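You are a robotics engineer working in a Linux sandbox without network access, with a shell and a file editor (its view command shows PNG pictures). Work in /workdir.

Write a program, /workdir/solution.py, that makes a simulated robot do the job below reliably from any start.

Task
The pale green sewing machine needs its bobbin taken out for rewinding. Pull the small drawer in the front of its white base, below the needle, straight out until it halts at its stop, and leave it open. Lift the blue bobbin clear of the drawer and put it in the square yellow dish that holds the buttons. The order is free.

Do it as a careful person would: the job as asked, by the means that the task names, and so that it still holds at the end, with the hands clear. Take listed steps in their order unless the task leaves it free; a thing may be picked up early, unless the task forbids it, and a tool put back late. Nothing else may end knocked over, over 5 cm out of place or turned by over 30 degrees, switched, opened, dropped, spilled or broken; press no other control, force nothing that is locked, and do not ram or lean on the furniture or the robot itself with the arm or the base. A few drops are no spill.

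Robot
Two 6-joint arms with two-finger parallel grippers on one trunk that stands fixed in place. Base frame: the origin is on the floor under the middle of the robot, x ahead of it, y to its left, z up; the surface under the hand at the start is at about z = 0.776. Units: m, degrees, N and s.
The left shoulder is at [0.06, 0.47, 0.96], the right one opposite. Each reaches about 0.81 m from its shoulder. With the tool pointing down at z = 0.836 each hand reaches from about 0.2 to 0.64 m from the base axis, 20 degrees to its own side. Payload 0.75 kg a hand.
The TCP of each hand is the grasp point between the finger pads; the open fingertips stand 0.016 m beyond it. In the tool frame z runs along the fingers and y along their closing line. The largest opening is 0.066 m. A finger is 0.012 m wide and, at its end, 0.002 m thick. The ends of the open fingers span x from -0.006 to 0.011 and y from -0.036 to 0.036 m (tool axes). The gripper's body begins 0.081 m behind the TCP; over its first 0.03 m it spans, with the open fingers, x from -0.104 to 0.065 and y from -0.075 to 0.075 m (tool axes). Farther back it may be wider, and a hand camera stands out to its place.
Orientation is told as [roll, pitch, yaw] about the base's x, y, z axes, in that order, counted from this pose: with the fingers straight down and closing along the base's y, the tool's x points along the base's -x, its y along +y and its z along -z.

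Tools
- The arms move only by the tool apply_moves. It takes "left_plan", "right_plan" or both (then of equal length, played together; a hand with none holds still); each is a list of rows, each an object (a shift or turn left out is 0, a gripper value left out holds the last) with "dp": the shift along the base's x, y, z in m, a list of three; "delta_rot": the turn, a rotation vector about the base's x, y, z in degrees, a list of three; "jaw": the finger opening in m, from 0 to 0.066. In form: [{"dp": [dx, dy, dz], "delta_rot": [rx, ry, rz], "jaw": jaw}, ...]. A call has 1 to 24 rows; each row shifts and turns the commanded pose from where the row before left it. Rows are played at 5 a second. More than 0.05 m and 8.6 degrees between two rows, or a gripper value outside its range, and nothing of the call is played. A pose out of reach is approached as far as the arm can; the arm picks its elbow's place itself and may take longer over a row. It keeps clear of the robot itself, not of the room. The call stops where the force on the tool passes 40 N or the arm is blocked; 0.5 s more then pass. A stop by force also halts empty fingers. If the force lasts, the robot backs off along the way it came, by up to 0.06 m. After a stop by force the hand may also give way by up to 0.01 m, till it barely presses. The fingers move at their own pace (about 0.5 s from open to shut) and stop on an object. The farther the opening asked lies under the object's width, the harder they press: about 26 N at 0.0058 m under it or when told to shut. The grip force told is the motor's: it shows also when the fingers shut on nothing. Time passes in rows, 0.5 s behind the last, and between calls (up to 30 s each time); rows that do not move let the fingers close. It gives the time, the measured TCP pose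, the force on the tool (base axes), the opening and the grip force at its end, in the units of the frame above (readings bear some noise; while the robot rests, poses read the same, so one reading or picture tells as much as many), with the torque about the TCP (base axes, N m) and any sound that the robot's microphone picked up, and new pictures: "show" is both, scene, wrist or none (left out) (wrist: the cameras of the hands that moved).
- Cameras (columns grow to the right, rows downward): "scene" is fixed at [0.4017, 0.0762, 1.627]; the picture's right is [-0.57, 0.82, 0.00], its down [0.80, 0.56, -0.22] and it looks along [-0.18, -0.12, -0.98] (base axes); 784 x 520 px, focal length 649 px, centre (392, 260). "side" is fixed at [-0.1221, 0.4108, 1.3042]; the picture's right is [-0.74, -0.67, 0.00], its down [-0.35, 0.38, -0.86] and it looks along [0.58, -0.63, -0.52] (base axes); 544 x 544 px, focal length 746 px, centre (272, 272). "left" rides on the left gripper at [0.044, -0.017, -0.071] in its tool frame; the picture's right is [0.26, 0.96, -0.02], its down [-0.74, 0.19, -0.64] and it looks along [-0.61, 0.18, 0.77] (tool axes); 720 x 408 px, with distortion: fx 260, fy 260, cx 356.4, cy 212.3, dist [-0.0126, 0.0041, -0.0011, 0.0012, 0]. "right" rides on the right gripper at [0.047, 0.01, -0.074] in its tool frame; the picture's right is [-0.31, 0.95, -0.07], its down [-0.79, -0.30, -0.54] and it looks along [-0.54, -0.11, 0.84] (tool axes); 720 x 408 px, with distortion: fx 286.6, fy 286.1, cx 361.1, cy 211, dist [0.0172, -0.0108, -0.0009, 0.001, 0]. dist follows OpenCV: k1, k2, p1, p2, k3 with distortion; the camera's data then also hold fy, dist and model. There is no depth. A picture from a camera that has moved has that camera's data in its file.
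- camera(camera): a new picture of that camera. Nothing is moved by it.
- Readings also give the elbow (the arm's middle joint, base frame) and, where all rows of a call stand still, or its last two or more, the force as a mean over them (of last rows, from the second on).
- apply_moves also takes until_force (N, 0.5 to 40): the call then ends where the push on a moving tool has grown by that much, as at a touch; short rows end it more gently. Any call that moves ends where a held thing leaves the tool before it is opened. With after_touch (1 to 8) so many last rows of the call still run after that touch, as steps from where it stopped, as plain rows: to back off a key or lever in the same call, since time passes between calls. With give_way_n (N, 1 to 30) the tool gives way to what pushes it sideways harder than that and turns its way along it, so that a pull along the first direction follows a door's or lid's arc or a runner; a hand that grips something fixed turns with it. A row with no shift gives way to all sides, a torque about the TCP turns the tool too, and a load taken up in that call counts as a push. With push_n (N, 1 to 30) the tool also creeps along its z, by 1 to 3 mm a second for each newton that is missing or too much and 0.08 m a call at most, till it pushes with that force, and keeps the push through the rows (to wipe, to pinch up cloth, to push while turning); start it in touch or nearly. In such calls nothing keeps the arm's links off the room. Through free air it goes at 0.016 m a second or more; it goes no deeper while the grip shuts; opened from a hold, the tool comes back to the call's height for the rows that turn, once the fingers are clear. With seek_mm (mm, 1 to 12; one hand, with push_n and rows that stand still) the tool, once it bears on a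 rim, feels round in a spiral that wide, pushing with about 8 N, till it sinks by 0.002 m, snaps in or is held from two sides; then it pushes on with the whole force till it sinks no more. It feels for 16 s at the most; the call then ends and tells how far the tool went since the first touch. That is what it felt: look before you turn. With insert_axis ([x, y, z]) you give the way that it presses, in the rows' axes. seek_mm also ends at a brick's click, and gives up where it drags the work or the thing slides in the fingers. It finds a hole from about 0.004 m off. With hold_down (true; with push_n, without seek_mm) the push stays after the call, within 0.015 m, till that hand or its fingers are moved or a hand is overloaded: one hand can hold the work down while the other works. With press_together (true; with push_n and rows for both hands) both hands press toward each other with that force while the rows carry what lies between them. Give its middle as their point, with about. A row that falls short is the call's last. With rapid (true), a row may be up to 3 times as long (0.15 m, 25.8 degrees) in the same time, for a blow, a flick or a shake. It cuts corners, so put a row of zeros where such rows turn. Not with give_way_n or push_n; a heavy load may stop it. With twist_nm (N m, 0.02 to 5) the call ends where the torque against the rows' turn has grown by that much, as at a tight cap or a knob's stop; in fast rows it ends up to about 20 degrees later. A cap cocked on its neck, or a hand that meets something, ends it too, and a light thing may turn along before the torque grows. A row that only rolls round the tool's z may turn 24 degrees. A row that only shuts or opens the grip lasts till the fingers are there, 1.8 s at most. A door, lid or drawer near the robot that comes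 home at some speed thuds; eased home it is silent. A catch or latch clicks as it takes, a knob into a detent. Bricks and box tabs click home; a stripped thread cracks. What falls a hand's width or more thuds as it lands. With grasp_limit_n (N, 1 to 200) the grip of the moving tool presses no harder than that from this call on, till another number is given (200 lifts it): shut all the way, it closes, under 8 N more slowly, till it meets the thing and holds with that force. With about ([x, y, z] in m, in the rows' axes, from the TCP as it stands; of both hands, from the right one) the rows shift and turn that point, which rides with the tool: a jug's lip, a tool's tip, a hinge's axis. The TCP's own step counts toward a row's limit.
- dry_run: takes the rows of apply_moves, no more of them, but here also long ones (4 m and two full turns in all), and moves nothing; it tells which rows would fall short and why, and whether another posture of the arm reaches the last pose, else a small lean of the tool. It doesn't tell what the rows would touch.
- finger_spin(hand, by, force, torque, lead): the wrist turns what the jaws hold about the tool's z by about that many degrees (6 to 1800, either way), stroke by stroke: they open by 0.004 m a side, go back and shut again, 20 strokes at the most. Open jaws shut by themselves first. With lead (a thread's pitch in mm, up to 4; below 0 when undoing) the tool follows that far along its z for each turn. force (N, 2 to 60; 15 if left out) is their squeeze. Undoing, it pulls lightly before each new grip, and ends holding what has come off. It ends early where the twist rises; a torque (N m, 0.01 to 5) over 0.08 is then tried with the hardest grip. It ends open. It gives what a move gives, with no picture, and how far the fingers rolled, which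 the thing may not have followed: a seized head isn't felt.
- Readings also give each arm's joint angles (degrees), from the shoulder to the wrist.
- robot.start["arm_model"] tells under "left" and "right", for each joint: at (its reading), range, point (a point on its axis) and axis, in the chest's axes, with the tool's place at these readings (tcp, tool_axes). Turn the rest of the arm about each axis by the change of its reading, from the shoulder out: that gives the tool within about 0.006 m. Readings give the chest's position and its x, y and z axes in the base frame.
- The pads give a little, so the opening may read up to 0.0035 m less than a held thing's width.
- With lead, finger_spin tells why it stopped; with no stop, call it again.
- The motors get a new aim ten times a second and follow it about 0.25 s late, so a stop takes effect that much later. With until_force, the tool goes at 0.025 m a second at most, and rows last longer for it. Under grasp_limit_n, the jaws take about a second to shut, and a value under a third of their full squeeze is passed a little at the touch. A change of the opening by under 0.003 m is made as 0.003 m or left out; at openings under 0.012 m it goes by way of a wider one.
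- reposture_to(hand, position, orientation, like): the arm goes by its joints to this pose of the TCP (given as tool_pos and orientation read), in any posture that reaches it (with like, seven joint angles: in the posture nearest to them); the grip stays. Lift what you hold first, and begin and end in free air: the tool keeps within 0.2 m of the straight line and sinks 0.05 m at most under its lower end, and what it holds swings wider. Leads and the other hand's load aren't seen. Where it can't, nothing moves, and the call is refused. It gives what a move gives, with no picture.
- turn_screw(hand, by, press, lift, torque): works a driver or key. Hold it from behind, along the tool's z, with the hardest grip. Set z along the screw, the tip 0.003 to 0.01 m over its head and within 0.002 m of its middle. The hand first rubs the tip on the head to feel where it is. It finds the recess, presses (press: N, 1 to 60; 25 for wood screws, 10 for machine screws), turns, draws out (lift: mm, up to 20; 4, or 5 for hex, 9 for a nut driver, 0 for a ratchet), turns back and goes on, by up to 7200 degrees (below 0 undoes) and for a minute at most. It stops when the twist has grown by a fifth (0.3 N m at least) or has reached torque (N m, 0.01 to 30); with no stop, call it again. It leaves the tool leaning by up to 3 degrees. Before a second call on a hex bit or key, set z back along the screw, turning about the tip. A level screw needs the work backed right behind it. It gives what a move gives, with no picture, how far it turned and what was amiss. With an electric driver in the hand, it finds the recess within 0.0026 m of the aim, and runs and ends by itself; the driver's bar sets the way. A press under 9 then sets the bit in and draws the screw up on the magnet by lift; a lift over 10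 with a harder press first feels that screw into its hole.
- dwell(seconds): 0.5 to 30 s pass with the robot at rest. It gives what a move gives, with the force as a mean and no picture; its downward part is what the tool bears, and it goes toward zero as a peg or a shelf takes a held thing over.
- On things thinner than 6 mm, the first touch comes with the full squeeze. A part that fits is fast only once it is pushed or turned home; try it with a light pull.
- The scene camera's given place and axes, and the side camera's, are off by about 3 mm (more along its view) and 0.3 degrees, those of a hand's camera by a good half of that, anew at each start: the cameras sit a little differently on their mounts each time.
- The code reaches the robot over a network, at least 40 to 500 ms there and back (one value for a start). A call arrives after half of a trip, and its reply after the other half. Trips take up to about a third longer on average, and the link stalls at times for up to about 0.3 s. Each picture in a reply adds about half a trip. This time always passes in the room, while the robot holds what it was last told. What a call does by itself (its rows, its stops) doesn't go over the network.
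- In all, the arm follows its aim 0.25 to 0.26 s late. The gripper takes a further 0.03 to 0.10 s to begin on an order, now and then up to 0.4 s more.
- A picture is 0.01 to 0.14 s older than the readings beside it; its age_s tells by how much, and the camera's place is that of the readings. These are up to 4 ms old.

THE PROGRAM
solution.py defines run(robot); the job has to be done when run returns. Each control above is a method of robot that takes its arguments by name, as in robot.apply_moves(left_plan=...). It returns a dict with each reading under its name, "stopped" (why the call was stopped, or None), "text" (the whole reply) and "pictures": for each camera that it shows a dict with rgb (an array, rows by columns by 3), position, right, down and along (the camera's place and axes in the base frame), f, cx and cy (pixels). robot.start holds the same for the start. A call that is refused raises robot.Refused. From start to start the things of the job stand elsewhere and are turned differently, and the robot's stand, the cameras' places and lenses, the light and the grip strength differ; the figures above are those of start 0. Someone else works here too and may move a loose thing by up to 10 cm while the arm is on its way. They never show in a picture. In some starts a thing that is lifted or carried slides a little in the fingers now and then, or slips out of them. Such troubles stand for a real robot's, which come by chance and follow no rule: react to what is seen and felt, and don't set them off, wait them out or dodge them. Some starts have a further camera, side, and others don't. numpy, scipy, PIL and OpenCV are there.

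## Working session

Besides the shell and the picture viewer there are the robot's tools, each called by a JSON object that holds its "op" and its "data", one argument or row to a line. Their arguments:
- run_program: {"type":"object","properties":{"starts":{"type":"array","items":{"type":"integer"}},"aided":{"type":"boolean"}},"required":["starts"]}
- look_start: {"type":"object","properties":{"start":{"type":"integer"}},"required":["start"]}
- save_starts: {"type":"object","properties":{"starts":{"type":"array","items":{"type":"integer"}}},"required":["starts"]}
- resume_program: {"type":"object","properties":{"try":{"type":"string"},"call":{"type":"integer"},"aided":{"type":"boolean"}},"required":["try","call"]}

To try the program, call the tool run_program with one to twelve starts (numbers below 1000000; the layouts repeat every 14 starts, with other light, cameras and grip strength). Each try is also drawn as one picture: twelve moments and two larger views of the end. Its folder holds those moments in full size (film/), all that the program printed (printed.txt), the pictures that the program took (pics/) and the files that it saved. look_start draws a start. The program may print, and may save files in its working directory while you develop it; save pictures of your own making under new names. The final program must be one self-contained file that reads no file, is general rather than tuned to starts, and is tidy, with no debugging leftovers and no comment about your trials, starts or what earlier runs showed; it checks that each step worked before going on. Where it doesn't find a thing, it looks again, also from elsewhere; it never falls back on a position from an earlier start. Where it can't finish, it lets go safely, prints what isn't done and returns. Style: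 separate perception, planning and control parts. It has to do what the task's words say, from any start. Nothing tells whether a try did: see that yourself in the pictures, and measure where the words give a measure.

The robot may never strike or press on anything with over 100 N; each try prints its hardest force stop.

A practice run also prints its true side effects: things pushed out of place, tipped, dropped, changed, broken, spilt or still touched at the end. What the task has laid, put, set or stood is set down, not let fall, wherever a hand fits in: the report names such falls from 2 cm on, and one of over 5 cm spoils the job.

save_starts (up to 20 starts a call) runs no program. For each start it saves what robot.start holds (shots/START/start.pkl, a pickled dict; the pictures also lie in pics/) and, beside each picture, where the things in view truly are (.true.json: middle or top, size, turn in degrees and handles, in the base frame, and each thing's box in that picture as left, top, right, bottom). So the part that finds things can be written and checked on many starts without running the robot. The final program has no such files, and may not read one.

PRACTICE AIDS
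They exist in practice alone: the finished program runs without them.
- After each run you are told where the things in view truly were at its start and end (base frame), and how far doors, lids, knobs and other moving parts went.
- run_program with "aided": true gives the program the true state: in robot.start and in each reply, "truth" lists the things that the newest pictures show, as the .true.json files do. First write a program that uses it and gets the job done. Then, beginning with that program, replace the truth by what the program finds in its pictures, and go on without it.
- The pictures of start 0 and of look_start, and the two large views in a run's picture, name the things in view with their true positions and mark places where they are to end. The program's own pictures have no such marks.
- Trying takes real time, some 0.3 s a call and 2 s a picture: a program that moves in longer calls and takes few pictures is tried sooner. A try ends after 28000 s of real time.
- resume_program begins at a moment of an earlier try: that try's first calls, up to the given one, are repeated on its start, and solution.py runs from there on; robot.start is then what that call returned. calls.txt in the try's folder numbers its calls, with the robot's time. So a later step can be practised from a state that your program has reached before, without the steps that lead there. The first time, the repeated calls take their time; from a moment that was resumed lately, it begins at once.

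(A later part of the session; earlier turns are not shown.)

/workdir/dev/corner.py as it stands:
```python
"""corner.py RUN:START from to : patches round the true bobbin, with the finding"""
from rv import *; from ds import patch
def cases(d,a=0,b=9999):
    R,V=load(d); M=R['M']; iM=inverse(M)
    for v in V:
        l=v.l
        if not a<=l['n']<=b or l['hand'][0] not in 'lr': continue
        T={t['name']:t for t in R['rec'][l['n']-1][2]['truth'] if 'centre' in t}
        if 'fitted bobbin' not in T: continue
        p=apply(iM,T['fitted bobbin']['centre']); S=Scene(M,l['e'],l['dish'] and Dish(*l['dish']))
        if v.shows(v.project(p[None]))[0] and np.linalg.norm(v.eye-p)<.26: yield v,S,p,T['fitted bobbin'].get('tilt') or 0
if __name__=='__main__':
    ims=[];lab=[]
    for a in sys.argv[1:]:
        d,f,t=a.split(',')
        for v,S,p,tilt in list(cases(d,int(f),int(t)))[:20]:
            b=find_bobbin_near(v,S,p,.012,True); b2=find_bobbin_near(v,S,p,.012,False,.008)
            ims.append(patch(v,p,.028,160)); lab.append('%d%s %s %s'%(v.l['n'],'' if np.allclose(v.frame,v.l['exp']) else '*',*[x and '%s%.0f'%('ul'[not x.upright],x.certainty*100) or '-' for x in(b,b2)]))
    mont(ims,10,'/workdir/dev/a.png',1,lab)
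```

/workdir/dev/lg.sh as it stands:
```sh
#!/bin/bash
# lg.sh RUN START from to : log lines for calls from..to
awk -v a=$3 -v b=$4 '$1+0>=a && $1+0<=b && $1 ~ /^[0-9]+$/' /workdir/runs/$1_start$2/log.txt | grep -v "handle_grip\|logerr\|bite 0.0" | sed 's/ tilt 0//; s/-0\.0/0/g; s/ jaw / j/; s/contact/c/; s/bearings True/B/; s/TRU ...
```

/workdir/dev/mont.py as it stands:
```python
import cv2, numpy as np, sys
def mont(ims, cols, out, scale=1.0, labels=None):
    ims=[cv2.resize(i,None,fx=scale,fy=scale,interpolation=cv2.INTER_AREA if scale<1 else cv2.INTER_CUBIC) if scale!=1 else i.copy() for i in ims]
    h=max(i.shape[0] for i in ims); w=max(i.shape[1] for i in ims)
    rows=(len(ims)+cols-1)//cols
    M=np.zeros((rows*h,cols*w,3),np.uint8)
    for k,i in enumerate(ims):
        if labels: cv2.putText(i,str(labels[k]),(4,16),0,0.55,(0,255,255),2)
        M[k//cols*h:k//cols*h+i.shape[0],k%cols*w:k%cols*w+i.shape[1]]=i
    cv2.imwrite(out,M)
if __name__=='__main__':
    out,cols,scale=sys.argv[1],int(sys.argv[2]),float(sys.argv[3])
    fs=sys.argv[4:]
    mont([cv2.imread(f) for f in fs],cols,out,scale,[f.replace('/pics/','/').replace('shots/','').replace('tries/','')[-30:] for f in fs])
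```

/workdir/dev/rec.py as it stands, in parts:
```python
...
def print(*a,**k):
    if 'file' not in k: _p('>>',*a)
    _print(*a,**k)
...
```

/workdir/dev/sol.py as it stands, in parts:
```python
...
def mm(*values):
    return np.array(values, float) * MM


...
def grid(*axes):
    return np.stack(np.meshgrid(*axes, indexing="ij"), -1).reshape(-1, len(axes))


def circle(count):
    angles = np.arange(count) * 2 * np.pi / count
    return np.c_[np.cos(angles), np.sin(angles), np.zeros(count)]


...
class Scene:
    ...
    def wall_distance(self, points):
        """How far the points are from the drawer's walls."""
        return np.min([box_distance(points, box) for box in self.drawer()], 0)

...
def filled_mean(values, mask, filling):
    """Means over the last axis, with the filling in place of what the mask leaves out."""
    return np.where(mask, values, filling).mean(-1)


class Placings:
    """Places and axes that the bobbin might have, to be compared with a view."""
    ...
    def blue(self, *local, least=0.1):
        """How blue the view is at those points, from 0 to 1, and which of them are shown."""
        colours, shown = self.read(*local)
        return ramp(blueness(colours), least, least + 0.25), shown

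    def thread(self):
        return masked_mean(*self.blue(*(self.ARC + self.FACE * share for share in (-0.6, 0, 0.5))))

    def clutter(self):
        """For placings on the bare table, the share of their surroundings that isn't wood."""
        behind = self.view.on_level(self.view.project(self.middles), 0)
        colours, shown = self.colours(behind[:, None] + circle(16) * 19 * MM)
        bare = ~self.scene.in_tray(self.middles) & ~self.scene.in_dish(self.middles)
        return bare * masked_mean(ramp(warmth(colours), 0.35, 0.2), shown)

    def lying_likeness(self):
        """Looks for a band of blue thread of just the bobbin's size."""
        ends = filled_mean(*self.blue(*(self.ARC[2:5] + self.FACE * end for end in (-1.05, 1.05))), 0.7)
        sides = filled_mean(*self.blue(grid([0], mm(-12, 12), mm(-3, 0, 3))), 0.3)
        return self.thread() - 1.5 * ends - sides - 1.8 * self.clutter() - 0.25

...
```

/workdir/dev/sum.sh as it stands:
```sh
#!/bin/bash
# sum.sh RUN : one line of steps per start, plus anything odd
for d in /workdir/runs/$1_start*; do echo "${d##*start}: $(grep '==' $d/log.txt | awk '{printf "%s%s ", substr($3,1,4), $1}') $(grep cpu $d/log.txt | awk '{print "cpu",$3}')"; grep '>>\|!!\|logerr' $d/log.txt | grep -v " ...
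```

```bash
cd /workdir/dev && ./sum.sh 020 12; ./lg.sh 020 8 95 150 | head -90; cat rec.py | head -80
```

```text
12: surv0 open8 fetc30 deli53 fetc60 fetc75 fetc90 fetc102 fetc114 fetc128 fetc140 fetc153 fetc167 fetc178 fetc191 fetc206 fetc221 fetc232 fetc245 fetc258 fetc270  cpu 193
 56 >> Setback: test drop
 71 >> Setback: the bobbin was lost from sight
 86 >> Setback: the bobbin was lost from sight
 98 >> Setback: the bobbin was lost from sight
110 >> Setback: the bobbin was lost from sight
124 >> Setback: the bobbin was lost from sight
136 >> Setback: the bobbin was lost from sight
149 >> Setback: the bobbin was lost from sight
163 >> Setback: the bobbin was lost from sight
174 >> Setback: the bobbin was lost from sight
187 >> Setback: the bobbin was lost from sight
202 >> Setback: the bobbin was lost from sight
8: surv0 open8 fetc31 deli48 fetc55 fetc125 fetc182 fetc199 fetc216 deli251 deli267 fetc279 fini281  cpu 137
 51 >> Setback: test drop
122 >> Setback: the bobbin was not found
178 >> Setback: the bobbin was lost from sight
195 >> Setback: the bobbin was lost from sight
212 >> Setback: the bobbin was lost from sight
9: surv0 open8 fetc29 deli49 fetc56 fetc84 fetc136 fetc189 fetc247 fetc261 fetc292 fetc354  cpu 258
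 52 >> Setback: test drop
186 >> Setback: the bobbin was not found
243 >> Setback: the bobbin was lost from sight
257 >> Setback: the bobbin was lost from sight
351 >> Setback: the bobbin was not found
417 >> Setback: the bobbin was not found
422 >> Not done: the bobbin is not in the dish.
 95 go l (-29.3 -87.1 88.2) h90 p-20 r-15 miss (-1.4 0.3 -1.5) j66.0 
 96 picture T (-11.4 -33.4 44.0) tilt 1
 96 B q 0.87 ext 55.1 T 55.0 jump (-1.1 -0.8 -0.4) (-0.5 -0.1 -0.4)
 96 dish None T (-74.1 -215.5 10.0)
 96 bobbin None T (-11.4 -33.4 44.0) tilt 1
 99 go l (-35.8 -60.1 87.6) h180 p-40 r15 miss (-0.8 -0.7 2.8) j66.0 
100 go l (-20.8 -35.1 87.6) h180 p-40 r15 miss (0.1 -0.3 1.9) j66.0 
101 picture T (-11.4 -33.4 44.0) tilt 1
101 B q 0.89 ext 55.1 T 55.0 jump (-1.0 6.9 -1.4) (1.6 0.3 1.3)
101 dish None T (-74.1 -215.5 10.0)
101 bobbin None T (-11.4 -33.4 44.0) tilt 1
103 go l (-3.1 160.5 114.7) h-165 p-0 r15 miss (-2.8 1.0 0.2) j66.0 
104 picture T (-11.4 -33.4 44.0) tilt 1
104 B q 0.75 ext 55.2 T 55.0 jump (-1.1 -9.2 4.2) (-2.4 -1.0 -1.5)
104 dish ('(-73.1 -218.5 -1.1)', '(-73.1 -218.5 2.4)', 'c0.33') T (-74.1 -215.5 10.0)
104 bobbin None T (-11.4 -33.4 44.0) tilt 1
104 bobbin None T (-11.4 -33.4 44.0) tilt 1
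104 suspects [] T (-11.4 -33.4 44.0) tilt 1
106 go l (-81.6 -170.2 122.1) h180 p-40 r30 miss (-0.4 -0.7 -0.5) j66.0 
107 picture T (-11.4 -33.4 44.0) tilt 1
107 bearings False q 0.00 ext 55.2 T 55.0 jump (0.0 0.0 0.0) (0.0 0.0 0.0)
107 dish None T (-74.1 -215.5 10.0)
107 bobbin None T (-11.4 -33.4 44.0) tilt 1
107 bobbin None T (-11.4 -33.4 44.0) tilt 1
107 bobbin None T (-11.4 -33.4 44.0) tilt 1
107 bobbin None T (-11.4 -33.4 44.0) tilt 1
107 suspects [] T (-11.4 -33.4 44.0) tilt 1
109 go l (5.4 96.4 146.8) h-3 p18 r-16 miss (-1.1 0.1 0.6) j66.0 
111 go l (122.9 263.8 122.0) h165 p-30 r30 miss (0.1 2.2 -1.7) j66.0 
112 picture T (-11.4 -33.4 44.0) tilt 1
112 bearings False q 0.00 ext 55.2 T 55.0 jump (0.0 0.0 0.0) (0.0 0.0 0.0)
112 dish None T (-74.1 -215.5 10.0)
112 suspects [] T (-11.4 -33.4 44.0) tilt 1
113 go l (-37.1 323.8 122.0) h165 p-30 r30 miss (0.5 0.2 -0.2) j66.0 
114 picture T (-11.4 -33.4 44.0) tilt 1
114 bearings False q 0.25 ext 55.2 T 55.0 jump (0.0 0.0 0.0) (0.0 0.0 0.0)
114 dish ('(-95.9 -242.0 0.8)', '(-95.9 -242.0 4.3)', 'c1.00') T (-74.1 -215.5 10.0)
114 bobbin None T (-11.4 -33.4 44.0) tilt 1
114 suspects [] T (-11.4 -33.4 44.0) tilt 1
115 urge (-132.1 0.0 103.6) -> (-165.3 334.1 233.8) (12.1 1.0 1.8)
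118 go r (-127.4 -20.7 109.0) h-15 p-10 r30 miss (-1.8 0.3 -0.1) j66.0 
119 picture T (-11.4 -33.4 44.0) tilt 1
119 B q 0.98 ext 55.0 T 55.0 jump (-6.2 -0.1 2.5) (0.4 -2.8 1.7)
121 go r (-164.0 -407.4 114.0) h0 p10 r15 miss (-0.8 -0.8 -1.7) j66.0 
122 picture T (-11.4 -33.4 44.0) tilt 1
122 bearings False q 0.00 ext 55.0 T 55.0 jump (0.0 0.0 0.0) (0.0 0.0 0.0)
122 dish None T (-74.1 -215.5 10.0)
122 bobbin None T (-11.4 -33.4 44.0) tilt 1
122 suspects [] T (-11.4 -33.4 44.0) tilt 1
122 >> Setback: the bobbin was not found
123 creep (-164.3 -408.4 112.3)
124 open_by (0.007,) -> 66.0 0.1 (-164.4 -408.4 112.3)
125 == fetch_bobbin
127 go r (-29.8 -47.7 93.6) h-90 p-40 r15 miss (-1.1 0.9 0.1) j66.0 
128 picture T (-11.4 -33.4 44.0) tilt 1
128 B q 0.92 ext 55.2 T 55.0 jump (1.4 -2.6 -1.5) (-1.0 -0.3 -0.4)
128 dish None T (-74.1 -215.5 10.0)
128 bobbin None T (-11.4 -33.4 44.0) tilt 1
129 go r (-14.2 -64.6 90.3) h-105 p-50 r0 miss (-0.8 -1.1 -1.6) j66.0 
130 picture T (-11.4 -33.4 44.0) tilt 1
130 B q 0.94 ext 55.2 T 55.0 jump (1.8 -2.1 -1.4) (-0.3 0.1 -0.4)
130 dish None T (-74.1 -215.5 10.0)
130 bobbin None T (-11.4 -33.4 44.0) tilt 1
131 picture T (-11.4 -33.4 44.0) tilt 1
131 suspects [] T (-11.4 -33.4 44.0) tilt 1
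133 suspects [] T (-11.4 -33.4 44.0) tilt 1
133 suspects [] T (-11.4 -33.4 44.0) tilt 1
135 go r (-66.6 -169.9 72.1) h-105 p-10 r0 miss (-0.7 0 -1.0) j66.0 
136 go r (-81.6 -219.9 64.1) h-105 p-10 r0 miss (0.6 0.6 -0.8) j66.0 
137 picture T (-11.4 -33.4 44.0) tilt 1
137 bearings False q 0.00 ext 55.2 T 55.0 jump (0.0 0.0 0.0) (0.0 0.0 0.0)
137 dish ('(-69.5 -221.6 0.4)', '(-69.5 -221.6 3.9)', 'c0.59') T (-74.1 -215.5 10.0)
137 bobbin None T (-11.4 -33.4 44.0) tilt 1
139 go r (-91.5 -230.2 63.7) h23 p6 r0 miss (-1.4 -0.5 -0.9) j66.0 
141 go r (-51.9 -241.1 64.1) h150 p-10 r0 miss (1.0 -1.8 0.2) j66.0 
142 picture T (-11.4 -33.4 44.0) tilt 1
142 bearings False q 0.00 ext 55.2 T 55.0 jump (0.0 0.0 0.0) (0.0 0.0 0.0)
142 dish ('(-67.3 -222.6 0.1)', '(-67.3 -222.6 3.6)', 'c0.72') T (-74.1 -215.5 10.0)
142 bobbin None T (-11.4 -33.4 44.0) tilt 1
144 go r (-86.8 -240.2 64.1) h60 p-10 r0 miss (0.3 0.5 -0.2) j66.0 
145 picture T (-11.4 -33.4 44.0) tilt 1
145 bearings False q 0.50 ext 55.2 T 55.0 jump (0.0 0.0 0.0) (0.0 0.0 0.0)
145 dish ('(-68.6 -224.1 0.6)', '(-68.6 -224.1 4.1)', 'c0.70') T (-74.1 -215.5 10.0)
145 bobbin None T (-11.4 -33.4 44.0) tilt 1
147 go r (-30.6 -21.7 79.4) h180 p-40 r-15 miss (-1.0 0.1 -0.5) j66.0 
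148 picture T (-11.4 -33.4 44.0) tilt 1
148 B q 0.97 ext 55.3 T 55.0 jump (-6.9 6.5 -3.1) (0.5 1.2 2.2)
148 bobbin None T (-11.4 -33.4 44.0) tilt 1
150 go r (-46.6 6.1 79.4) h-120 p-40 r30 miss (0.0 -0.8 -1.7) j66.0 


# ---- dev only: recording and logging
import pickle as _pk, time as _time, traceback as _tb
_LOG=open('log.txt','w'); _REC=[]; _ST={'truth':{},'n':0,'job':None}; _VIEWS=[]
def _p(*a): print('%3d'%_ST['n'],*a,file=_LOG,flush=True)
def _v(x,k=1000): return '('+' '.join('%.1f'%(a*k) for a in x)+')'
def _ang(T):
    if T is None: return 'None'
    a=Rotation.from_matrix(T[:3,:3]@POINTING_DOWN).as_euler('ZXY',degrees=True); return 'h%.0f p%.0f r%.0f'%(a[0],-a[2],a[1])
class _Robot:
    def __init__(s,r): s._r=r; s.start=r.start; s.Refused=r.Refused; s._truth(r.start)
    def _truth(s,r):
        for t in r.get('truth') or []:
            if 'centre' in t and t['name']!='sewing button':
                old=_ST['truth'].get(t['name']); _ST['truth'][t['name']]=t
                if old and t['name'] not in('fitted bobbin','sewing machine bobbin drawer') and np.linalg.norm(np.subtract(old['centre'],t['centre']))>.004: _p('!! MOVED',t['name'],old['centre'],t['centre'])
    def __getattr__(s,n):
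        def f(**k):
            _ST['n']+=1
            try: r=getattr(s._r,n)(**k)
            except s.Refused as e: _p('!! REFUSED',n,e); _REC.append((n,k,str(e))); raise
            _REC.append((n,k,r)); s._truth(r)
            if n!='camera': _ST['last']=r
            if r.get('stopped'): _p('!! STOPPED',r['stopped'])
            odd=[l for l in r['text'].split('\n') if not l.startswith(('left','right','time','chest'))or 'short' in l]
            odd=[l for l in odd if 'so far' not in l]
            if odd and n!='camera': _p('!! TEXT',odd)
            return r
        return f
def _wrap(owner,name,after):
    f=owner[name] if isinstance(owner,dict) else getattr(owner,name)
    def g(*a,**k):
        r=f(*a,**k)
        try: after(r,*a,**k)
        except Exception: _p('logerr',name,_tb.format_exc())
        return r
    if isinstance(owner,dict): owner[name]=g
    else: setattr(owner,name,g)
def _trueM():
    T=_ST['truth']
    if 'M' not in _ST:
        REF={'sewing machine':(0.095,-0.1243),'sewing machine start button':(0.037,-0.2443),'sewing machine power switch':(0.030,-0.2993),'sewing machine bobbin winder':(0.107,-0.2593),'sewing machine needle bar':(0.089,0),'sewing machine hand wheel':(0.101,-0.3433),'sewing machine presser foot':(0.110,0.0427)}
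        n=[k for k in REF if k in T]; A=np.array([REF[k] for k in n]); B=np.array([T[k]['centre'][:2] for k in n])
        a=(A-A.mean(0))@[1,1j]; b=(B-B.mean(0))@[1,1j]; th=np.angle((b*a.conj()).sum())
        M=pose([0,0,T['sewing machine']['foot_top_z'][0]],turn(UP*th)); M[:2,3]=B.mean(0)-M[:2,:2]@A.mean(0)
        if 'sewing machine needle bar' not in T: return M
        _ST['M']=M
    return _ST['M']
def _t(name):
    t=_ST['truth'].get(name)
    if not t: return ''
    return 'TRUE '+('%.1f'%(t['now']*1000) if 'now' in t else _v(apply(inverse(_trueM()),t['centre']))+' tilt %s'%t.get('tilt'))
def _force(a): return _v(_ST['last'][a.name+'_ft_force'],1)
_wrap(Hand,'go',lambda r,h,g,*a,**k:_p('  go',h.arm.name[0],_v(apply(g,PAD)),_ang(g),'miss',_v(h.miss(g)),'jaw %.1f'%(h.arm.jaw*1000),'' if k.get('free',True) else 'contact'))
_wrap(Arm,'urge',lambda r,a,o,**k:_p('  urge',_v(o),'->',_v(apply(_ST['crew'].hand.tool,PAD)) if _ST['crew'].hand else '',_force(a)))
for _n in('shut','open_by'): _wrap(Arm,_n,lambda r,a,*x,_n=_n:_p('  %s %s -> %.1f'%(_n,x,a.jaw*1000),_ST['last'][a.name+'_gripper_force'],_v(_ST['crew'].hand.place)))
def _pic(v,h): _ST['before']=h.tool; v.n=_ST['n']; _VIEWS.append((v,dict(n=v.n,exp=v.frame,hand=h.arm.name,jaw=h.arm.jaw,mount=h.mount,truth=dict(_ST['truth']),e=h.scene.extension,dish=h.scene.dish and (h.scene.dish.frame,h.scene.dish.side)))); _p('picture',_t('fitted bobbin'))
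_wrap(Hand,'picture',_pic)
def _fix(vs,j,frame=None):
    for i,v in enumerate(vs): v.n=_ST['n']-len(vs)+1+i; _VIEWS.append((v,dict(n=v.n,exp=v.frame,hand=j.fixed_cameras[i],truth=dict(_ST['truth']),e=j.scene.extension if j.scene else 0,dish=j.scene and j.scene.dish and (j.scene.dish.frame,j.scene.dish.side))))
_wrap(Crew,'fixed_views',_fix)
_wrap(Hand,'take_bearings',lambda r,h,v,**k:_p('bearings',r,'q %.2f'%getattr(v,'quality',-1),'ext %.1f'%(h.scene.extension*1000),_t('sewing machine bobbin drawer'),'jump',_v(h.miss(_ST['before'])),_v(difference(h.tool,_ST['before'])[3:],57.3)))
_b=lambda r: r and '%s %s c%.2f'%(_v(r.middle),'up' if r.upright else _v(r.axis,1),r.certainty)
_wrap(globals(),'find_bobbin_near',lambda r,*a,**k:_p('bobbin',_b(r),_t('fitted bobbin')))
_wrap(globals(),'suspect_bobbins',lambda r,*a,**k:_p('suspects',[_b(x) for x in r],_t('fitted bobbin')))
_wrap(globals(),'bite',lambda r,*a:len(r)==1 and _ST['crew'].hand and np.allclose(a[0][0],_ST['crew'].hand.tool) and _p('bite %.1f'%(r[0]*1000)))
_wrap(globals(),'find_dish',lambda r,*a,**k:_p('dish',r and (_v(r.middle),_v(r.free_spot),'c%.2f'%r.certainty),_t('button saucer')))
_wrap(globals(),'locate_machine',lambda r,*a,**k:_p('machine',None if r is None else (_v(r[:3,3]),'err',_v(difference(r,_trueM())*[1,1,1,.0573,.0573,.0573]) if _ST['truth'] else '')))
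for _n in('bobbin_grip','handle_grip'): _wrap(Planner,_n,lambda r,p,*a,_n=_n,**k:_p(_n,'LR'[int(p.kinematics.shoulder[1]<0)],_ang(r.tool),'jaw %.1f merit %.1f'%(r.jaw*1000,r.merit)))
_wrap(Job,'__init__',lambda r,j,*a:_ST.update(job=j,crew=j.crew))
_wrap(Job,'next_step',lambda r,j:_p('==',r.__name__))
_run=run; _print=print
def print(*a,**k):
    if 'file' not in k: _p('>>',*a)
    _print(*a,**k)
def run(robot):
    t=_time.process_time()
    try: _run(_Robot(robot))
    finally:
```

```bash
cd /workdir/dev && python corner.py 020:9,52,260 020:12,52,260 020:8,90,160 && cat rv.py ed.py
```

```text
"""rv.py RUNDIR [n...] : montage of the run's pictures with overlays"""
import pickle,sys,cv2,glob
sys.path.insert(0,'/workdir/dev')
from mont import mont
from sol import *
from ov3 import dots,wire,crop
def load(d):
    if not d.startswith('runs'): d=glob.glob('/workdir/runs/%s_start%s'%tuple(d.split(':')))[0]
    R=pickle.load(open(d+'/rec.pkl','rb')); out=[]
    for l in R['views']:
        p=R['rec'][l['n']-1][2]['pictures'][l['hand']]; v=View(p,l['frame']); v.free=np.unpackbits(l['free'],axis=1)[:,:v.free.shape[1]].astype(np.float32); v.l=l; v.pic=p; out.append(v)
    return R,out
if __name__=='__main__':
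    ims=[];lab=[]
    for a in sys.argv[2:]:
        d,*ns=a.split(','); R,V=load(d)
        for v in V:
            l=v.l
            if ns and str(l['n']) not in ns: continue
            im=(255*(v.rgb[...,::-1]/255)**.85).astype(np.uint8).copy()
            cv2.drawContours(im,cv2.findContours(np.uint8(v.free<.5),cv2.RETR_LIST,cv2.CHAIN_APPROX_SIMPLE)[0],-1,(255,0,255),1)
            if l['hand'][0] in 'lr': dots(im,v.project(machine_outline(v.eye,l['e']).points),(0,0,255),.8)
            ims.append(cv2.resize(im,None,fx=408/im.shape[0],fy=408/im.shape[0],interpolation=cv2.INTER_AREA)); lab.append('%s %d'%(d,l['n']))
    sc=float(sys.argv[1]); mont(ims,int(2.5/sc),'/workdir/dev/a.png',sc,lab)
def rep(f,a,b,n=1):
    f='/workdir/dev/src/'+f; s=open(f).read(); assert s.count(a)>=1,('missing',a[:60]); assert n==0 or s.count(a)==n,('count',s.count(a),a[:60]); open(f,'w').write(s.replace(a,b))
def between(f,a,b,new):
    f='/workdir/dev/src/'+f; s=open(f).read(); i=s.index(a); j=s.index(b,i+1) if b else len(s); open(f,'w').write(s[:i]+new+s[j:])
```

View /workdir/dev/a.png

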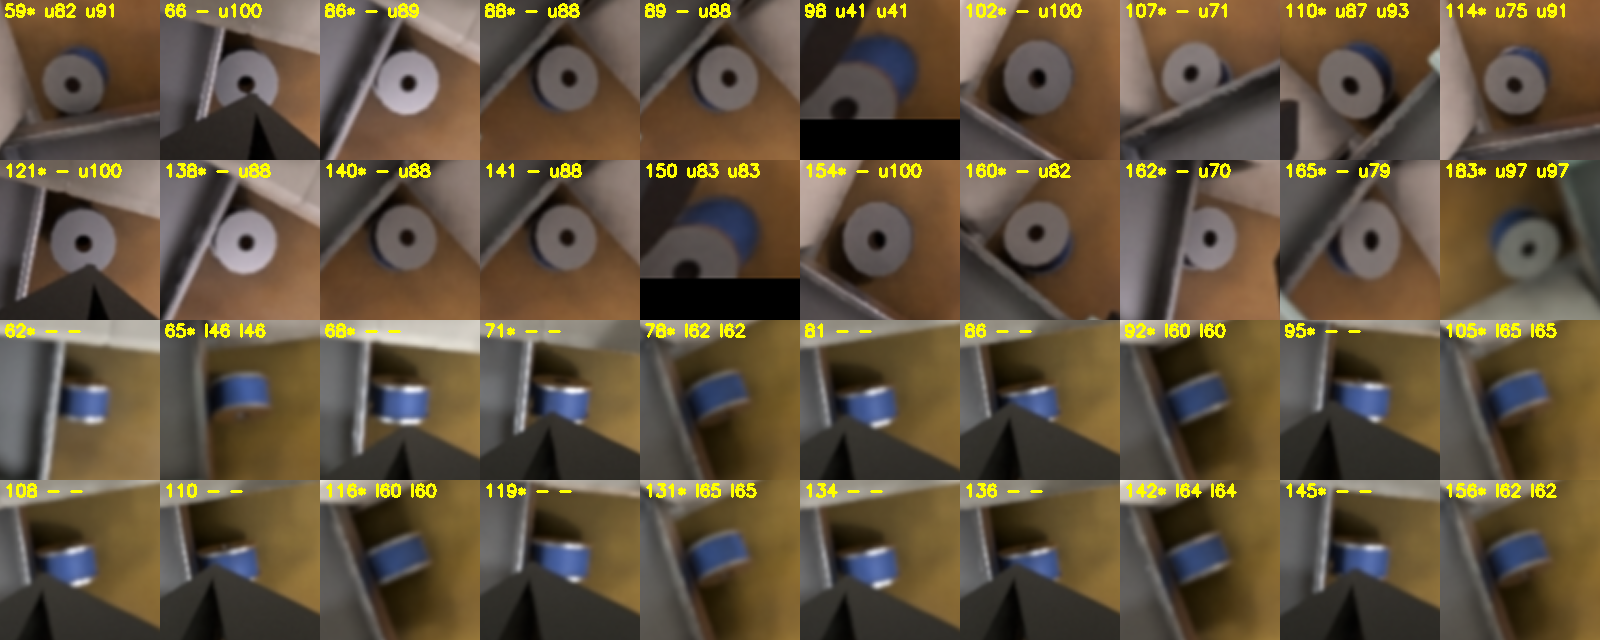

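```bash
cd /workdir/dev && ./lg.sh 020 8 160 256 | grep -v "dish\|picture\| B q" | head -90; cat > tmp.py <<'E'
from corner import *
for v,S,p,tilt in list(cases('020:12',52,120)):
    best=None
    for ax in circle(32)[:16]:
        P=Placings(v,S,p[None],ax[None]); l=P.lying_likeness()[0]
        ends = filled_mean(*P.blue(*(P.ARC[2:5] + P.FACE * end for end in (-1.05, 1.05))), 0.7)
        sides = filled_mean(*P.blue(grid([0], mm(-12, 12), mm(-3, 0, 3))), 0.3)
        if best is None or l>best[0]: best=(l,P.thread()[0],ends[0],sides[0],P.clutter()[0],S.wall_distance(p)*1000)
    print(v.l['n'],np.round(p*1000,1),np.round(best,2))
E
python tmp.py
```

```text
161 go r (-44.8 -164.6 131.7) h-120 p-50 r-15 miss (0.9 0.2 -2.1) j66.0 
162 bearings False q 0.47 ext 54.3 T 55.0 jump (0.0 0.0 0.0) (0.0 0.0 0.0)
162 bobbin (-18.7 -52.3 5.8) up c0.99 T (-11.4 -33.4 44.0) tilt 1
162 bobbin None T (-11.4 -33.4 44.0) tilt 1
162 suspects ['(-18.7 -52.3 5.8) up c0.99'] T (-11.4 -33.4 44.0) tilt 1
163 go r (-68.9 -114.4 129.6) h-120 p-50 r-15 miss (0.1 0.2 -1.0) j66.0 
167 go r (-29.2 -85.9 87.4) h180 p-40 r-15 miss (-0.5 0.3 -1.8) j66.0 
168 bobbin (-14.7 -63.6 5.8) up c0.57 T (-11.4 -33.4 44.0) tilt 1
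168 bobbin_grip L h15 p40 r-4 j26.2 merit -12.4
168 bobbin_grip R h-165 p-30 r0 j28.2 merit -8.0
168 bobbin_grip R h-165 p-30 r0 j28.2 merit -8.0
169 go r (-29.7 -63.6 60.7) h-165 p-30 r0 miss (0.4 0.6 -0.6) j28.0 
170 go r (-14.7 -63.6 52.7) h-165 p-30 r0 miss (0.7 0.1 -1.0) j28.0 
171 bearings False q 0.42 ext 54.6 T 55.0 jump (0.0 0.0 0.0) (0.0 0.0 0.0)
171 bobbin (-14.9 -64.5 5.8) up c1.00 T (-11.4 -33.4 44.0) tilt 1
172 go r (-14.9 -64.5 31.7) h-165 p-30 r0 miss (0.5 0.2 0.4) j28.0 
173 bobbin None T (-11.4 -33.4 44.0) tilt 1
174 go r (-14.9 -64.5 19.7) h-165 p-30 r0 miss (-7.1 5.2 -2.5) j27.6 
175 go r (-14.9 -64.5 19.7) h-165 p-30 r0 miss (-7.2 7.7 -1.2) j27.6 
176 go r (-14.9 -64.5 19.7) h-165 p-30 r0 miss (-7.3 6.5 -0.9) j28.0 
177 go r (-14.9 -64.5 19.7) h-165 p-30 r0 miss (-7.4 6.5 -1.0) j28.0 
178 bobbin None T (-11.4 -33.4 44.0) tilt 1
178 >> Setback: the bobbin was lost from sight
179 creep (-22.6 -58.0 20.3)
180 open_by (0.007,) -> 35.2 0.1 (-23.7 -57.4 19.8)
181 go r (-23.7 -57.4 72.2) h-164 p-30 r-0 miss (0.1 0.3 -2.1) j35.2 c
182 == fetch_bobbin
183 go r (-25.2 -97.2 87.4) h180 p-40 r-15 miss (0.2 -0.7 -1.2) j66.0 
184 bobbin (-14.7 -63.8 5.8) up c0.81 T (-11.4 -33.4 44.0) tilt 1
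184 bobbin_grip L h15 p40 r-4 j26.2 merit -11.5
184 bobbin_grip R h-165 p-30 r0 j28.2 merit -8.0
184 bobbin_grip R h-165 p-30 r0 j28.2 merit -8.0
185 go r (-29.7 -63.8 60.7) h-165 p-30 r0 miss (-1.5 -0.2 1.2) j28.0 
186 go r (-14.7 -63.8 52.7) h-165 p-30 r0 miss (-0.3 -0.5 0.8) j28.0 
187 bearings False q 0.42 ext 54.6 T 55.0 jump (0.0 0.0 0.0) (0.0 0.0 0.0)
187 bobbin (-15.6 -64.8 5.8) up c1.00 T (-11.4 -33.4 44.0) tilt 1
188 go r (-15.6 -64.8 31.7) h-165 p-30 r0 miss (0.4 -1.5 -1.6) j28.0 
189 go r (-15.6 -64.8 31.7) h-165 p-30 r0 miss (-0.3 0.6 -0.7) j28.0 
190 bobbin None T (-11.4 -33.4 44.0) tilt 1
191 go r (-15.6 -64.8 19.7) h-165 p-30 r0 miss (-7.6 3.8 -2.8) j27.6 
192 go r (-15.6 -64.8 19.7) h-165 p-30 r0 miss (-7.5 5.6 -2.2) j27.6 
193 go r (-15.6 -64.8 19.7) h-165 p-30 r0 miss (-7.4 9.3 3.1) j27.6 
194 go r (-15.6 -64.8 19.7) h-165 p-30 r0 miss (-7.5 6.0 0.3) j27.6 
195 bobbin None T (-11.4 -33.4 44.0) tilt 1
195 >> Setback: the bobbin was lost from sight
196 creep (-23.3 -58.9 20.9)
197 open_by (0.007,) -> 34.8 0.2 (-23.8 -57.7 22.5)
198 go r (-23.8 -57.7 72.2) h-165 p-30 r-1 miss (-1.1 0.5 0.7) j35.2 c
199 == fetch_bobbin
200 go r (-25.2 -97.4 87.4) h180 p-40 r-15 miss (-0.3 -0.2 1.1) j66.0 
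201 bobbin (-14.7 -63.8 5.8) up c0.67 T (-11.4 -33.4 44.0) tilt 1
201 bobbin_grip L h15 p40 r-4 j26.2 merit -11.5
201 bobbin_grip R h-165 p-30 r0 j28.2 merit -8.0
201 bobbin_grip R h-165 p-30 r0 j28.2 merit -8.0
202 go r (-29.7 -63.8 60.7) h-165 p-30 r0 miss (-0.8 -0.1 -0.1) j28.0 
203 go r (-14.7 -63.8 52.7) h-165 p-30 r0 miss (-0.2 0.6 -0.7) j28.0 
204 bearings False q 0.45 ext 54.7 T 55.0 jump (0.0 0.0 0.0) (0.0 0.0 0.0)
204 bobbin (-15.6 -64.8 5.8) up c1.00 T (-11.4 -33.4 44.0) tilt 1
205 go r (-15.6 -64.8 31.7) h-165 p-30 r0 miss (0.1 -1.3 -0.3) j28.0 
206 go r (-15.6 -64.8 31.7) h-165 p-30 r0 miss (-0.1 -0.4 -0.9) j28.0 
207 bobbin None T (-11.4 -33.4 44.0) tilt 1
208 go r (-15.6 -64.8 19.7) h-165 p-30 r0 miss (-7.3 3.3 -3.0) j27.6 
209 go r (-15.6 -64.8 19.7) h-165 p-30 r0 miss (-7.3 8.1 0.4) j27.6 
210 go r (-15.6 -64.8 19.7) h-165 p-30 r0 miss (-7.3 6.4 -1.5) j28.0 
211 go r (-15.6 -64.8 19.7) h-165 p-30 r0 miss (-7.6 5.8 -0.9) j28.0 
212 bobbin None T (-11.4 -33.4 44.0) tilt 1
212 >> Setback: the bobbin was lost from sight
213 creep (-23.7 -59.5 18.6)
214 open_by (0.007,) -> 34.8 0.0 (-24.4 -58.0 18.7)
215 go r (-24.4 -58.0 72.2) h-165 p-30 r-1 miss (-0.1 0.4 0.3) j35.2 c
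216 == fetch_bobbin
217 go r (-25.2 -97.4 87.4) h180 p-40 r-15 miss (0.4 -0.1 2.1) j66.0 
218 bobbin (-14.7 -63.8 5.8) up c0.52 T (-11.4 -33.4 44.0) tilt 1
218 bobbin_grip L h15 p40 r-4 j26.2 merit -11.5
218 bobbin_grip R h-165 p-30 r0 j28.2 merit -7.9
218 bobbin_grip R h-165 p-30 r0 j28.2 merit -7.9
219 go r (-29.7 -63.8 60.7) h-165 p-30 r0 miss (-0.8 0.2 1.4) j28.0 
220 go r (-14.7 -63.8 52.7) h-165 p-30 r0 miss (0.1 0.3 1.1) j28.0 
221 bearings False q 0.40 ext 54.8 T 55.0 jump (0.0 0.0 0.0) (0.0 0.0 0.0)
221 bobbin (-15.6 -65.1 5.8) up c1.00 T (-11.4 -33.4 44.0) tilt 1
222 go r (-15.6 -65.1 31.7) h-165 p-30 r0 miss (1.2 -1.9 -1.7) j28.0 
223 go r (-15.6 -65.1 31.7) h-165 p-30 r0 miss (0 1.9 2.3) j28.0 
224 go r (-15.6 -65.1 31.7) h-165 p-30 r0 miss (1.0 -0.5 1.1) j28.0 
225 go r (-15.6 -65.1 31.7) h-165 p-30 r0 miss (0.3 -0.6 -1.3) j28.0 
226 bobbin None T (-11.4 -33.4 44.0) tilt 1
227 go r (-15.6 -65.1 19.7) h-165 p-30 r0 miss (-7.4 2.8 -4.0) j27.6 
228 go r (-15.6 -65.1 19.7) h-165 p-30 r0 miss (-7.5 3.4 -3.4) j28.0 
229 go r (-15.6 -65.1 19.7) h-165 p-30 r0 miss (-7.3 5.6 -1.7) j27.6 
230 go r (-15.6 -65.1 19.7) h-165 p-30 r0 miss (-7.9 9.4 1.6) j27.6 
231 bobbin (-24.7 -64.1 5.8) up c0.69 T (-11.4 -33.4 44.0) tilt 1
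62 [-23.4 -37.4   9. ] [-0.11  0.79  0.    0.    0.36 10.96]
65 [-23.4 -37.4   9. ] [ 0.13  0.96  0.03  0.15  0.21 10.96]
68 [-23.4 -37.4   9. ] [-0.41  0.94  0.23  0.15  0.33 10.96]
71 [-23.4 -37.4   9. ] [-0.52  1.    0.35  0.15  0.33 10.96]
78 [-23.4 -37.4   9. ] [ 0.51  0.94  0.02  0.15  0.   10.96]
81 [-23.4 -37.4   9. ] [-0.23  0.68  0.12  0.15  0.18 10.96]
86 [-23.4 -37.4   9. ] [-0.35  0.5   0.23  0.15  0.06 10.96]
92 [-23.4 -37.4   9. ] [5.300e-01 9.400e-01 1.000e-02 1.500e-01 0.000e+00 1.096e+01]
95 [-23.4 -37.4   9. ] [-0.42  1.    0.38  0.15  0.25 10.96]
105 [-23.4 -37.4   9. ] [ 0.38  0.97  0.02  0.15  0.08 10.96]
108 [-23.4 -37.4   9. ] [-0.26  0.56  0.05  0.15  0.2  10.96]
110 [-23.4 -37.4   9. ] [-0.58  0.4   0.23  0.15  0.12 10.96]
116 [-23.4 -37.4   9. ] [ 0.56  0.96  0.    0.15  0.   10.96]
119 [-23.4 -37.4   9. ] [-0.43  0.95  0.36  0.15  0.25 10.96]
```

```bash
cd /workdir/dev && python rv.py 0.9 020:8,162,168,171,173,178,231 && sed -n 1,186p src/20_machine.py
```

```text
# --------------------------------------------------------------------------------------
# Perception: the machine and its drawer
# --------------------------------------------------------------------------------------

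def line_edge(eye, a, b, outward, channel, part, rounding=0.0, pitch=0.014):
    """A straight edge sampled about evenly as seen from the eye; a rounded one by its axis."""
    along = unit(b - a)
    dense = np.linspace(a, b, 400)
    seen_length = np.cumsum(np.linalg.norm(np.diff(unit(dense - eye), axis=0), axis=1))
    count = max(int(seen_length[-1] / pitch), 1)
    points = dense[np.searchsorted(seen_length, (np.arange(count) + 0.5) / count * seen_length[-1])]
    across = unit(np.cross(along, a - eye))
    across = across * np.sign(across @ outward)
    return Edge(points + rounding * across, along, across, channel, part)


def box_silhouette(eye, box, rounding, channel, part, pitch):
    core = box + np.array([[rounding], [-rounding]])
    edges = []
    for axis, i, j in ((0, 1, 2), (1, 2, 0), (2, 0, 1)):
        for end_i, end_j in itertools.product((0, 1), repeat=2):
            a, outward = core[0].copy(), np.zeros(3)
            a[i], a[j] = core[end_i, i], core[end_j, j]
            outward[i], outward[j] = 2 * end_i - 1, 2 * end_j - 1
            facing = (eye - a) * outward > rounding
            if facing[i] != facing[j]:
                b = a.copy()
                b[axis] = core[1, axis]
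                edges.append(line_edge(eye, a, b, outward, channel, part, rounding, pitch))
    return edges


def handle_silhouette(eye, box):
    """Both sides of the bent wire that fills the box."""
    radius = (box[1, 2] - box[0, 2]) / 2
    corner = np.array([box[0, 0] + radius, box[1, 1] - radius, box[:, 2].mean()])
    bend = corner + HANDLE_BEND * (circle(16)[4:9] + [1, -1, 0])
    half = np.vstack([np.linspace([box[1, 0], *corner[1:]], bend[0], 8)[2:-1], bend,
                      np.linspace(bend[-1], corner * [1, 0, 1], 7)[1:-1]])
    wire = np.vstack([half, half[::-1] * [1, -1, 1]])
    along = unit(np.gradient(wire, axis=0))
    across = unit(np.cross(along, wire - eye))
    return [Edge(wire + side * radius * across, along, side * across, paleness, "handle")
            for side in (-1, 1)]


def unhidden(eye, edges, boxes, margin, against_table=False):
    """The edges without the points behind a box, and if asked also those in front of one."""
    boxes = [box + np.array([[-margin], [margin]]) for box in boxes]
    depth = 3.0 if against_table else 1.0
    return [edge.only(~hidden(eye, eye + depth * (edge.points - eye), boxes)) for edge in edges]


def machine_outline(eye, extension, pitch=0.014):
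    """The edges of the base and of the drawer that can be seen from the eye."""
    plate, handle, tray = (drawn(box, extension) for box in (PLATE, HANDLE, TRAY))
    margin = 0.012 * np.linalg.norm(eye)
    edges = unhidden(eye, box_silhouette(eye, BASE, BASE_ROUNDING, paleness, "base", pitch * 1.5),
                     [COLUMN, BEAM, HEAD, *FITTINGS, plate, handle, tray], margin)
    edges += unhidden(eye, box_silhouette(eye, plate, PLATE_ROUNDING, greenness, "plate", pitch),
                      [handle, BASE + [[2 * margin], [0]], HEAD], margin)
    if -eye[0] > 0.3 * eye[2]:
        lintel = line_edge(eye, MOUTH[1] * [1, -0.9, 1], MOUTH[1] * [1, 0.9, 1], -UP, lightness,
                           "base", pitch=pitch)
        edges += unhidden(eye, [lintel], [plate], 0.8 * margin)
    if np.linalg.norm(eye) < 0.3:
        rims = [line_edge(eye, np.array([tray[0, 0], y, tray[1, 2]]),
                          np.array([tray[1, 0], y, tray[1, 2]]), np.array([0, y, 0]), greyness,
                          "tray", pitch=pitch) for y in tray[:, 1]]
        edges += unhidden(eye, rims + handle_silhouette(eye, handle), [BASE, plate], margin,
                          against_table=True)
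    return Outline(edges)


class MachineSearch:
    """Scores placings of the pale machine on the wooden table in one view."""

    def __init__(self, view):
        def filled(box, *counts):
            return grid(*(np.linspace(low + 12 * MM, high - 12 * MM, count)
                          for low, high, count in zip(*box, counts)))
        self.view = view
        self.white = grid(mm(10, 28), np.arange(-320, 81, 26) * MM, mm(55))
        self.green = np.vstack([filled(COLUMN, 2, 2, 4), filled(BEAM, 2, 7, 2)])
        self.rest = np.vstack([filled(BASE, 3, 7, 2), grid(mm(-25), mm(-15, -5, 5, 15), mm(24))])
        self.table = np.vstack([grid(mm(-18, -50), np.arange(-350, 111, 20) * MM, [0]),
                                grid(np.arange(0, 191, 20) * MM, mm(-354, 104, 130), [0]),
                                grid(mm(215), np.arange(-350, 111, 40) * MM, [0])])
        coloured = np.maximum(ramp(warmth(view.rgb), 0.3, 0.42), ramp(warmth(view.rgb), -0.25, -0.4))
        pale = (1 - coloured) * ramp(view.rgb.mean(-1), 70, 120)
        green = np.clip(log_ratio(view.rgb, 1, 0), -0.2, 0.2)
        self.maps = cv2.GaussianBlur(np.float32(np.dstack([pale, coloured, pale * green])), (0, 0), 2)

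    def score(self, frames):
        def read(points):
            placed = points @ frames[:, :3, :3].transpose(0, 2, 1) + frames[:, None, :3, 3]
            return self.view.lookup(self.maps, self.view.project(placed)).sum(1).T
        eye = apply(inverse(frames[len(frames) // 2]), self.view.eye)
        white, green = read(self.white), read(self.green)
        body = white + green + read(self.rest)
        table = read(self.table[~hidden(eye, self.table, MACHINE)])
        tint = green[2] / (green[0] + 1) - white[2] / (white[0] + 1)
        return (body[0] - 3 * body[1] + table[1] - 2 * table[0]
                + 2 * ramp(tint, 0, 0.08) * np.minimum(white[0], green[0]))


def locate_machine(views):
    """The machine's frame from views whose poses are in the base frame, or None."""
    searches = [MachineSearch(view) for view in views]

    def frame_of(x):
        return pose(x[:3], turn(UP * x[3]))

    def best_near(centre, offsets):
        candidates = centre + offsets
        frames = np.tile(np.eye(4), (len(candidates), 1, 1))
        frames[:, :3, 3] = candidates[:, :3]
        frames[:, :3, :3] = Rotation.from_rotvec(candidates[:, 3:] * UP).as_matrix()
        score = sum(search.score(frames) for search in searches)
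        return score.max(), candidates[score.argmax()]

    def fit_edges(view, guess):
        outline = machine_outline(apply(inverse(frame_of(guess)), view.eye), 0.0, pitch=0.005)
        step, on_edge, shown = outline.fit(
            view, lambda x: view.project(apply(frame_of(guess + x), outline.points)), np.zeros(4),
            np.r_[mm(20, 20, 6), 4 * DEG], (24, 18, 13, 9, 6, 4, 3, 3),
            inverse(frame_of(guess)) @ view.frame)
        return guess + step, on_edge.sum() * (on_edge.sum() > 0.65 * shown.sum())

    steps = mm(-50, -25, 0, 25, 50)
    coarse = grid(steps, steps, [0], np.arange(-32, 33, 8) * DEG)
    fine = grid(np.arange(-18, 19, 6) * MM, np.arange(-30, 31, 6) * MM, [0],
                np.arange(-6, 7, 2) * DEG)
    cells = grid(np.arange(0.3, 0.7, 0.125), np.arange(-0.625, 0.88, 0.125), [TABLE_HEIGHT], [0])
    rough = sorted((best_near(cell, coarse) for cell in cells), key=lambda r: -r[0])[:4]
    score, guess = max((best_near(x, fine) for _, x in rough), key=lambda r: r[0])
    fits, counts = zip(*(fit_edges(view, guess) for view in views))
    if score < 100 * np.sqrt(len(views)) or max(counts) < 35:
        return None
    return frame_of(np.average(fits, 0, np.square(counts)))


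def register(view, extensions, spread):
    """Fits a hand camera's pose and the drawer's extension to the machine in the view.

    spread holds how far the camera's place, its turn and the nearest of the extensions may
    be off. Corrects the view's pose and gives the extension, or None if the drawer isn't seen.
    """
    spreads = np.repeat(spread, (3, 3, 1))
    expected = view.frame
    radius = 2.2 * view.focal[0] * np.hypot(spread[1], spread[0] / np.linalg.norm(view.eye))
    shifts = grid(*[np.arange(-(radius // 4), radius // 4 + 1) * 4] * 2)

    def rough_steps(extension):
        outline = machine_outline(expected[:3, 3], extension)
        pixels, normals = view.project(outline.points, expected), outline.normals(view, expected)
        score = np.where(outline.part == "plate", 2, 1) @ outline.support(
            view, pixels[:, None] + shifts, normals, 4)
        for _ in range(3):
            shift = shifts[score.argmax()]
            score[np.linalg.norm(shifts - shift, axis=1) < 14] = 0
            yield np.r_[0, 0, 0, expected[:3, :3] @ [shift[1], -shift[0], 0] / view.focal[0], 0]

    def fit(extension, step):
        for reaches in ((16, 11, 7, 5), (4, 2.5, 2.5)):
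            camera = nudged(expected, step)
            outline = machine_outline(camera[:3, 3], extension + step[6])
            sliding = outline.part != "base"
            points = outline.points - np.outer(sliding, OUTWARD * step[6])
            step, on_edge, shown = outline.fit(
                view, lambda x: view.project(points + np.outer(sliding, OUTWARD * x[6]),
                                             nudged(expected, x)),
                step, spreads / 2, reaches, camera)
        share = min(on_edge.sum() / max(shown.sum(), 60),
                    on_edge[sliding].sum() / max(shown[sliding].sum(), 40))
        return share * on_edge.sum(), share, step, extension + step[6]

    _, share, step, extension = max((fit(e, step) for e in extensions for step in rough_steps(e)),
                                    key=lambda result: result[0])
    view.quality = share
    if share < 0.55:
        return None
    view.frame = nudged(expected, step)
    return extension
```

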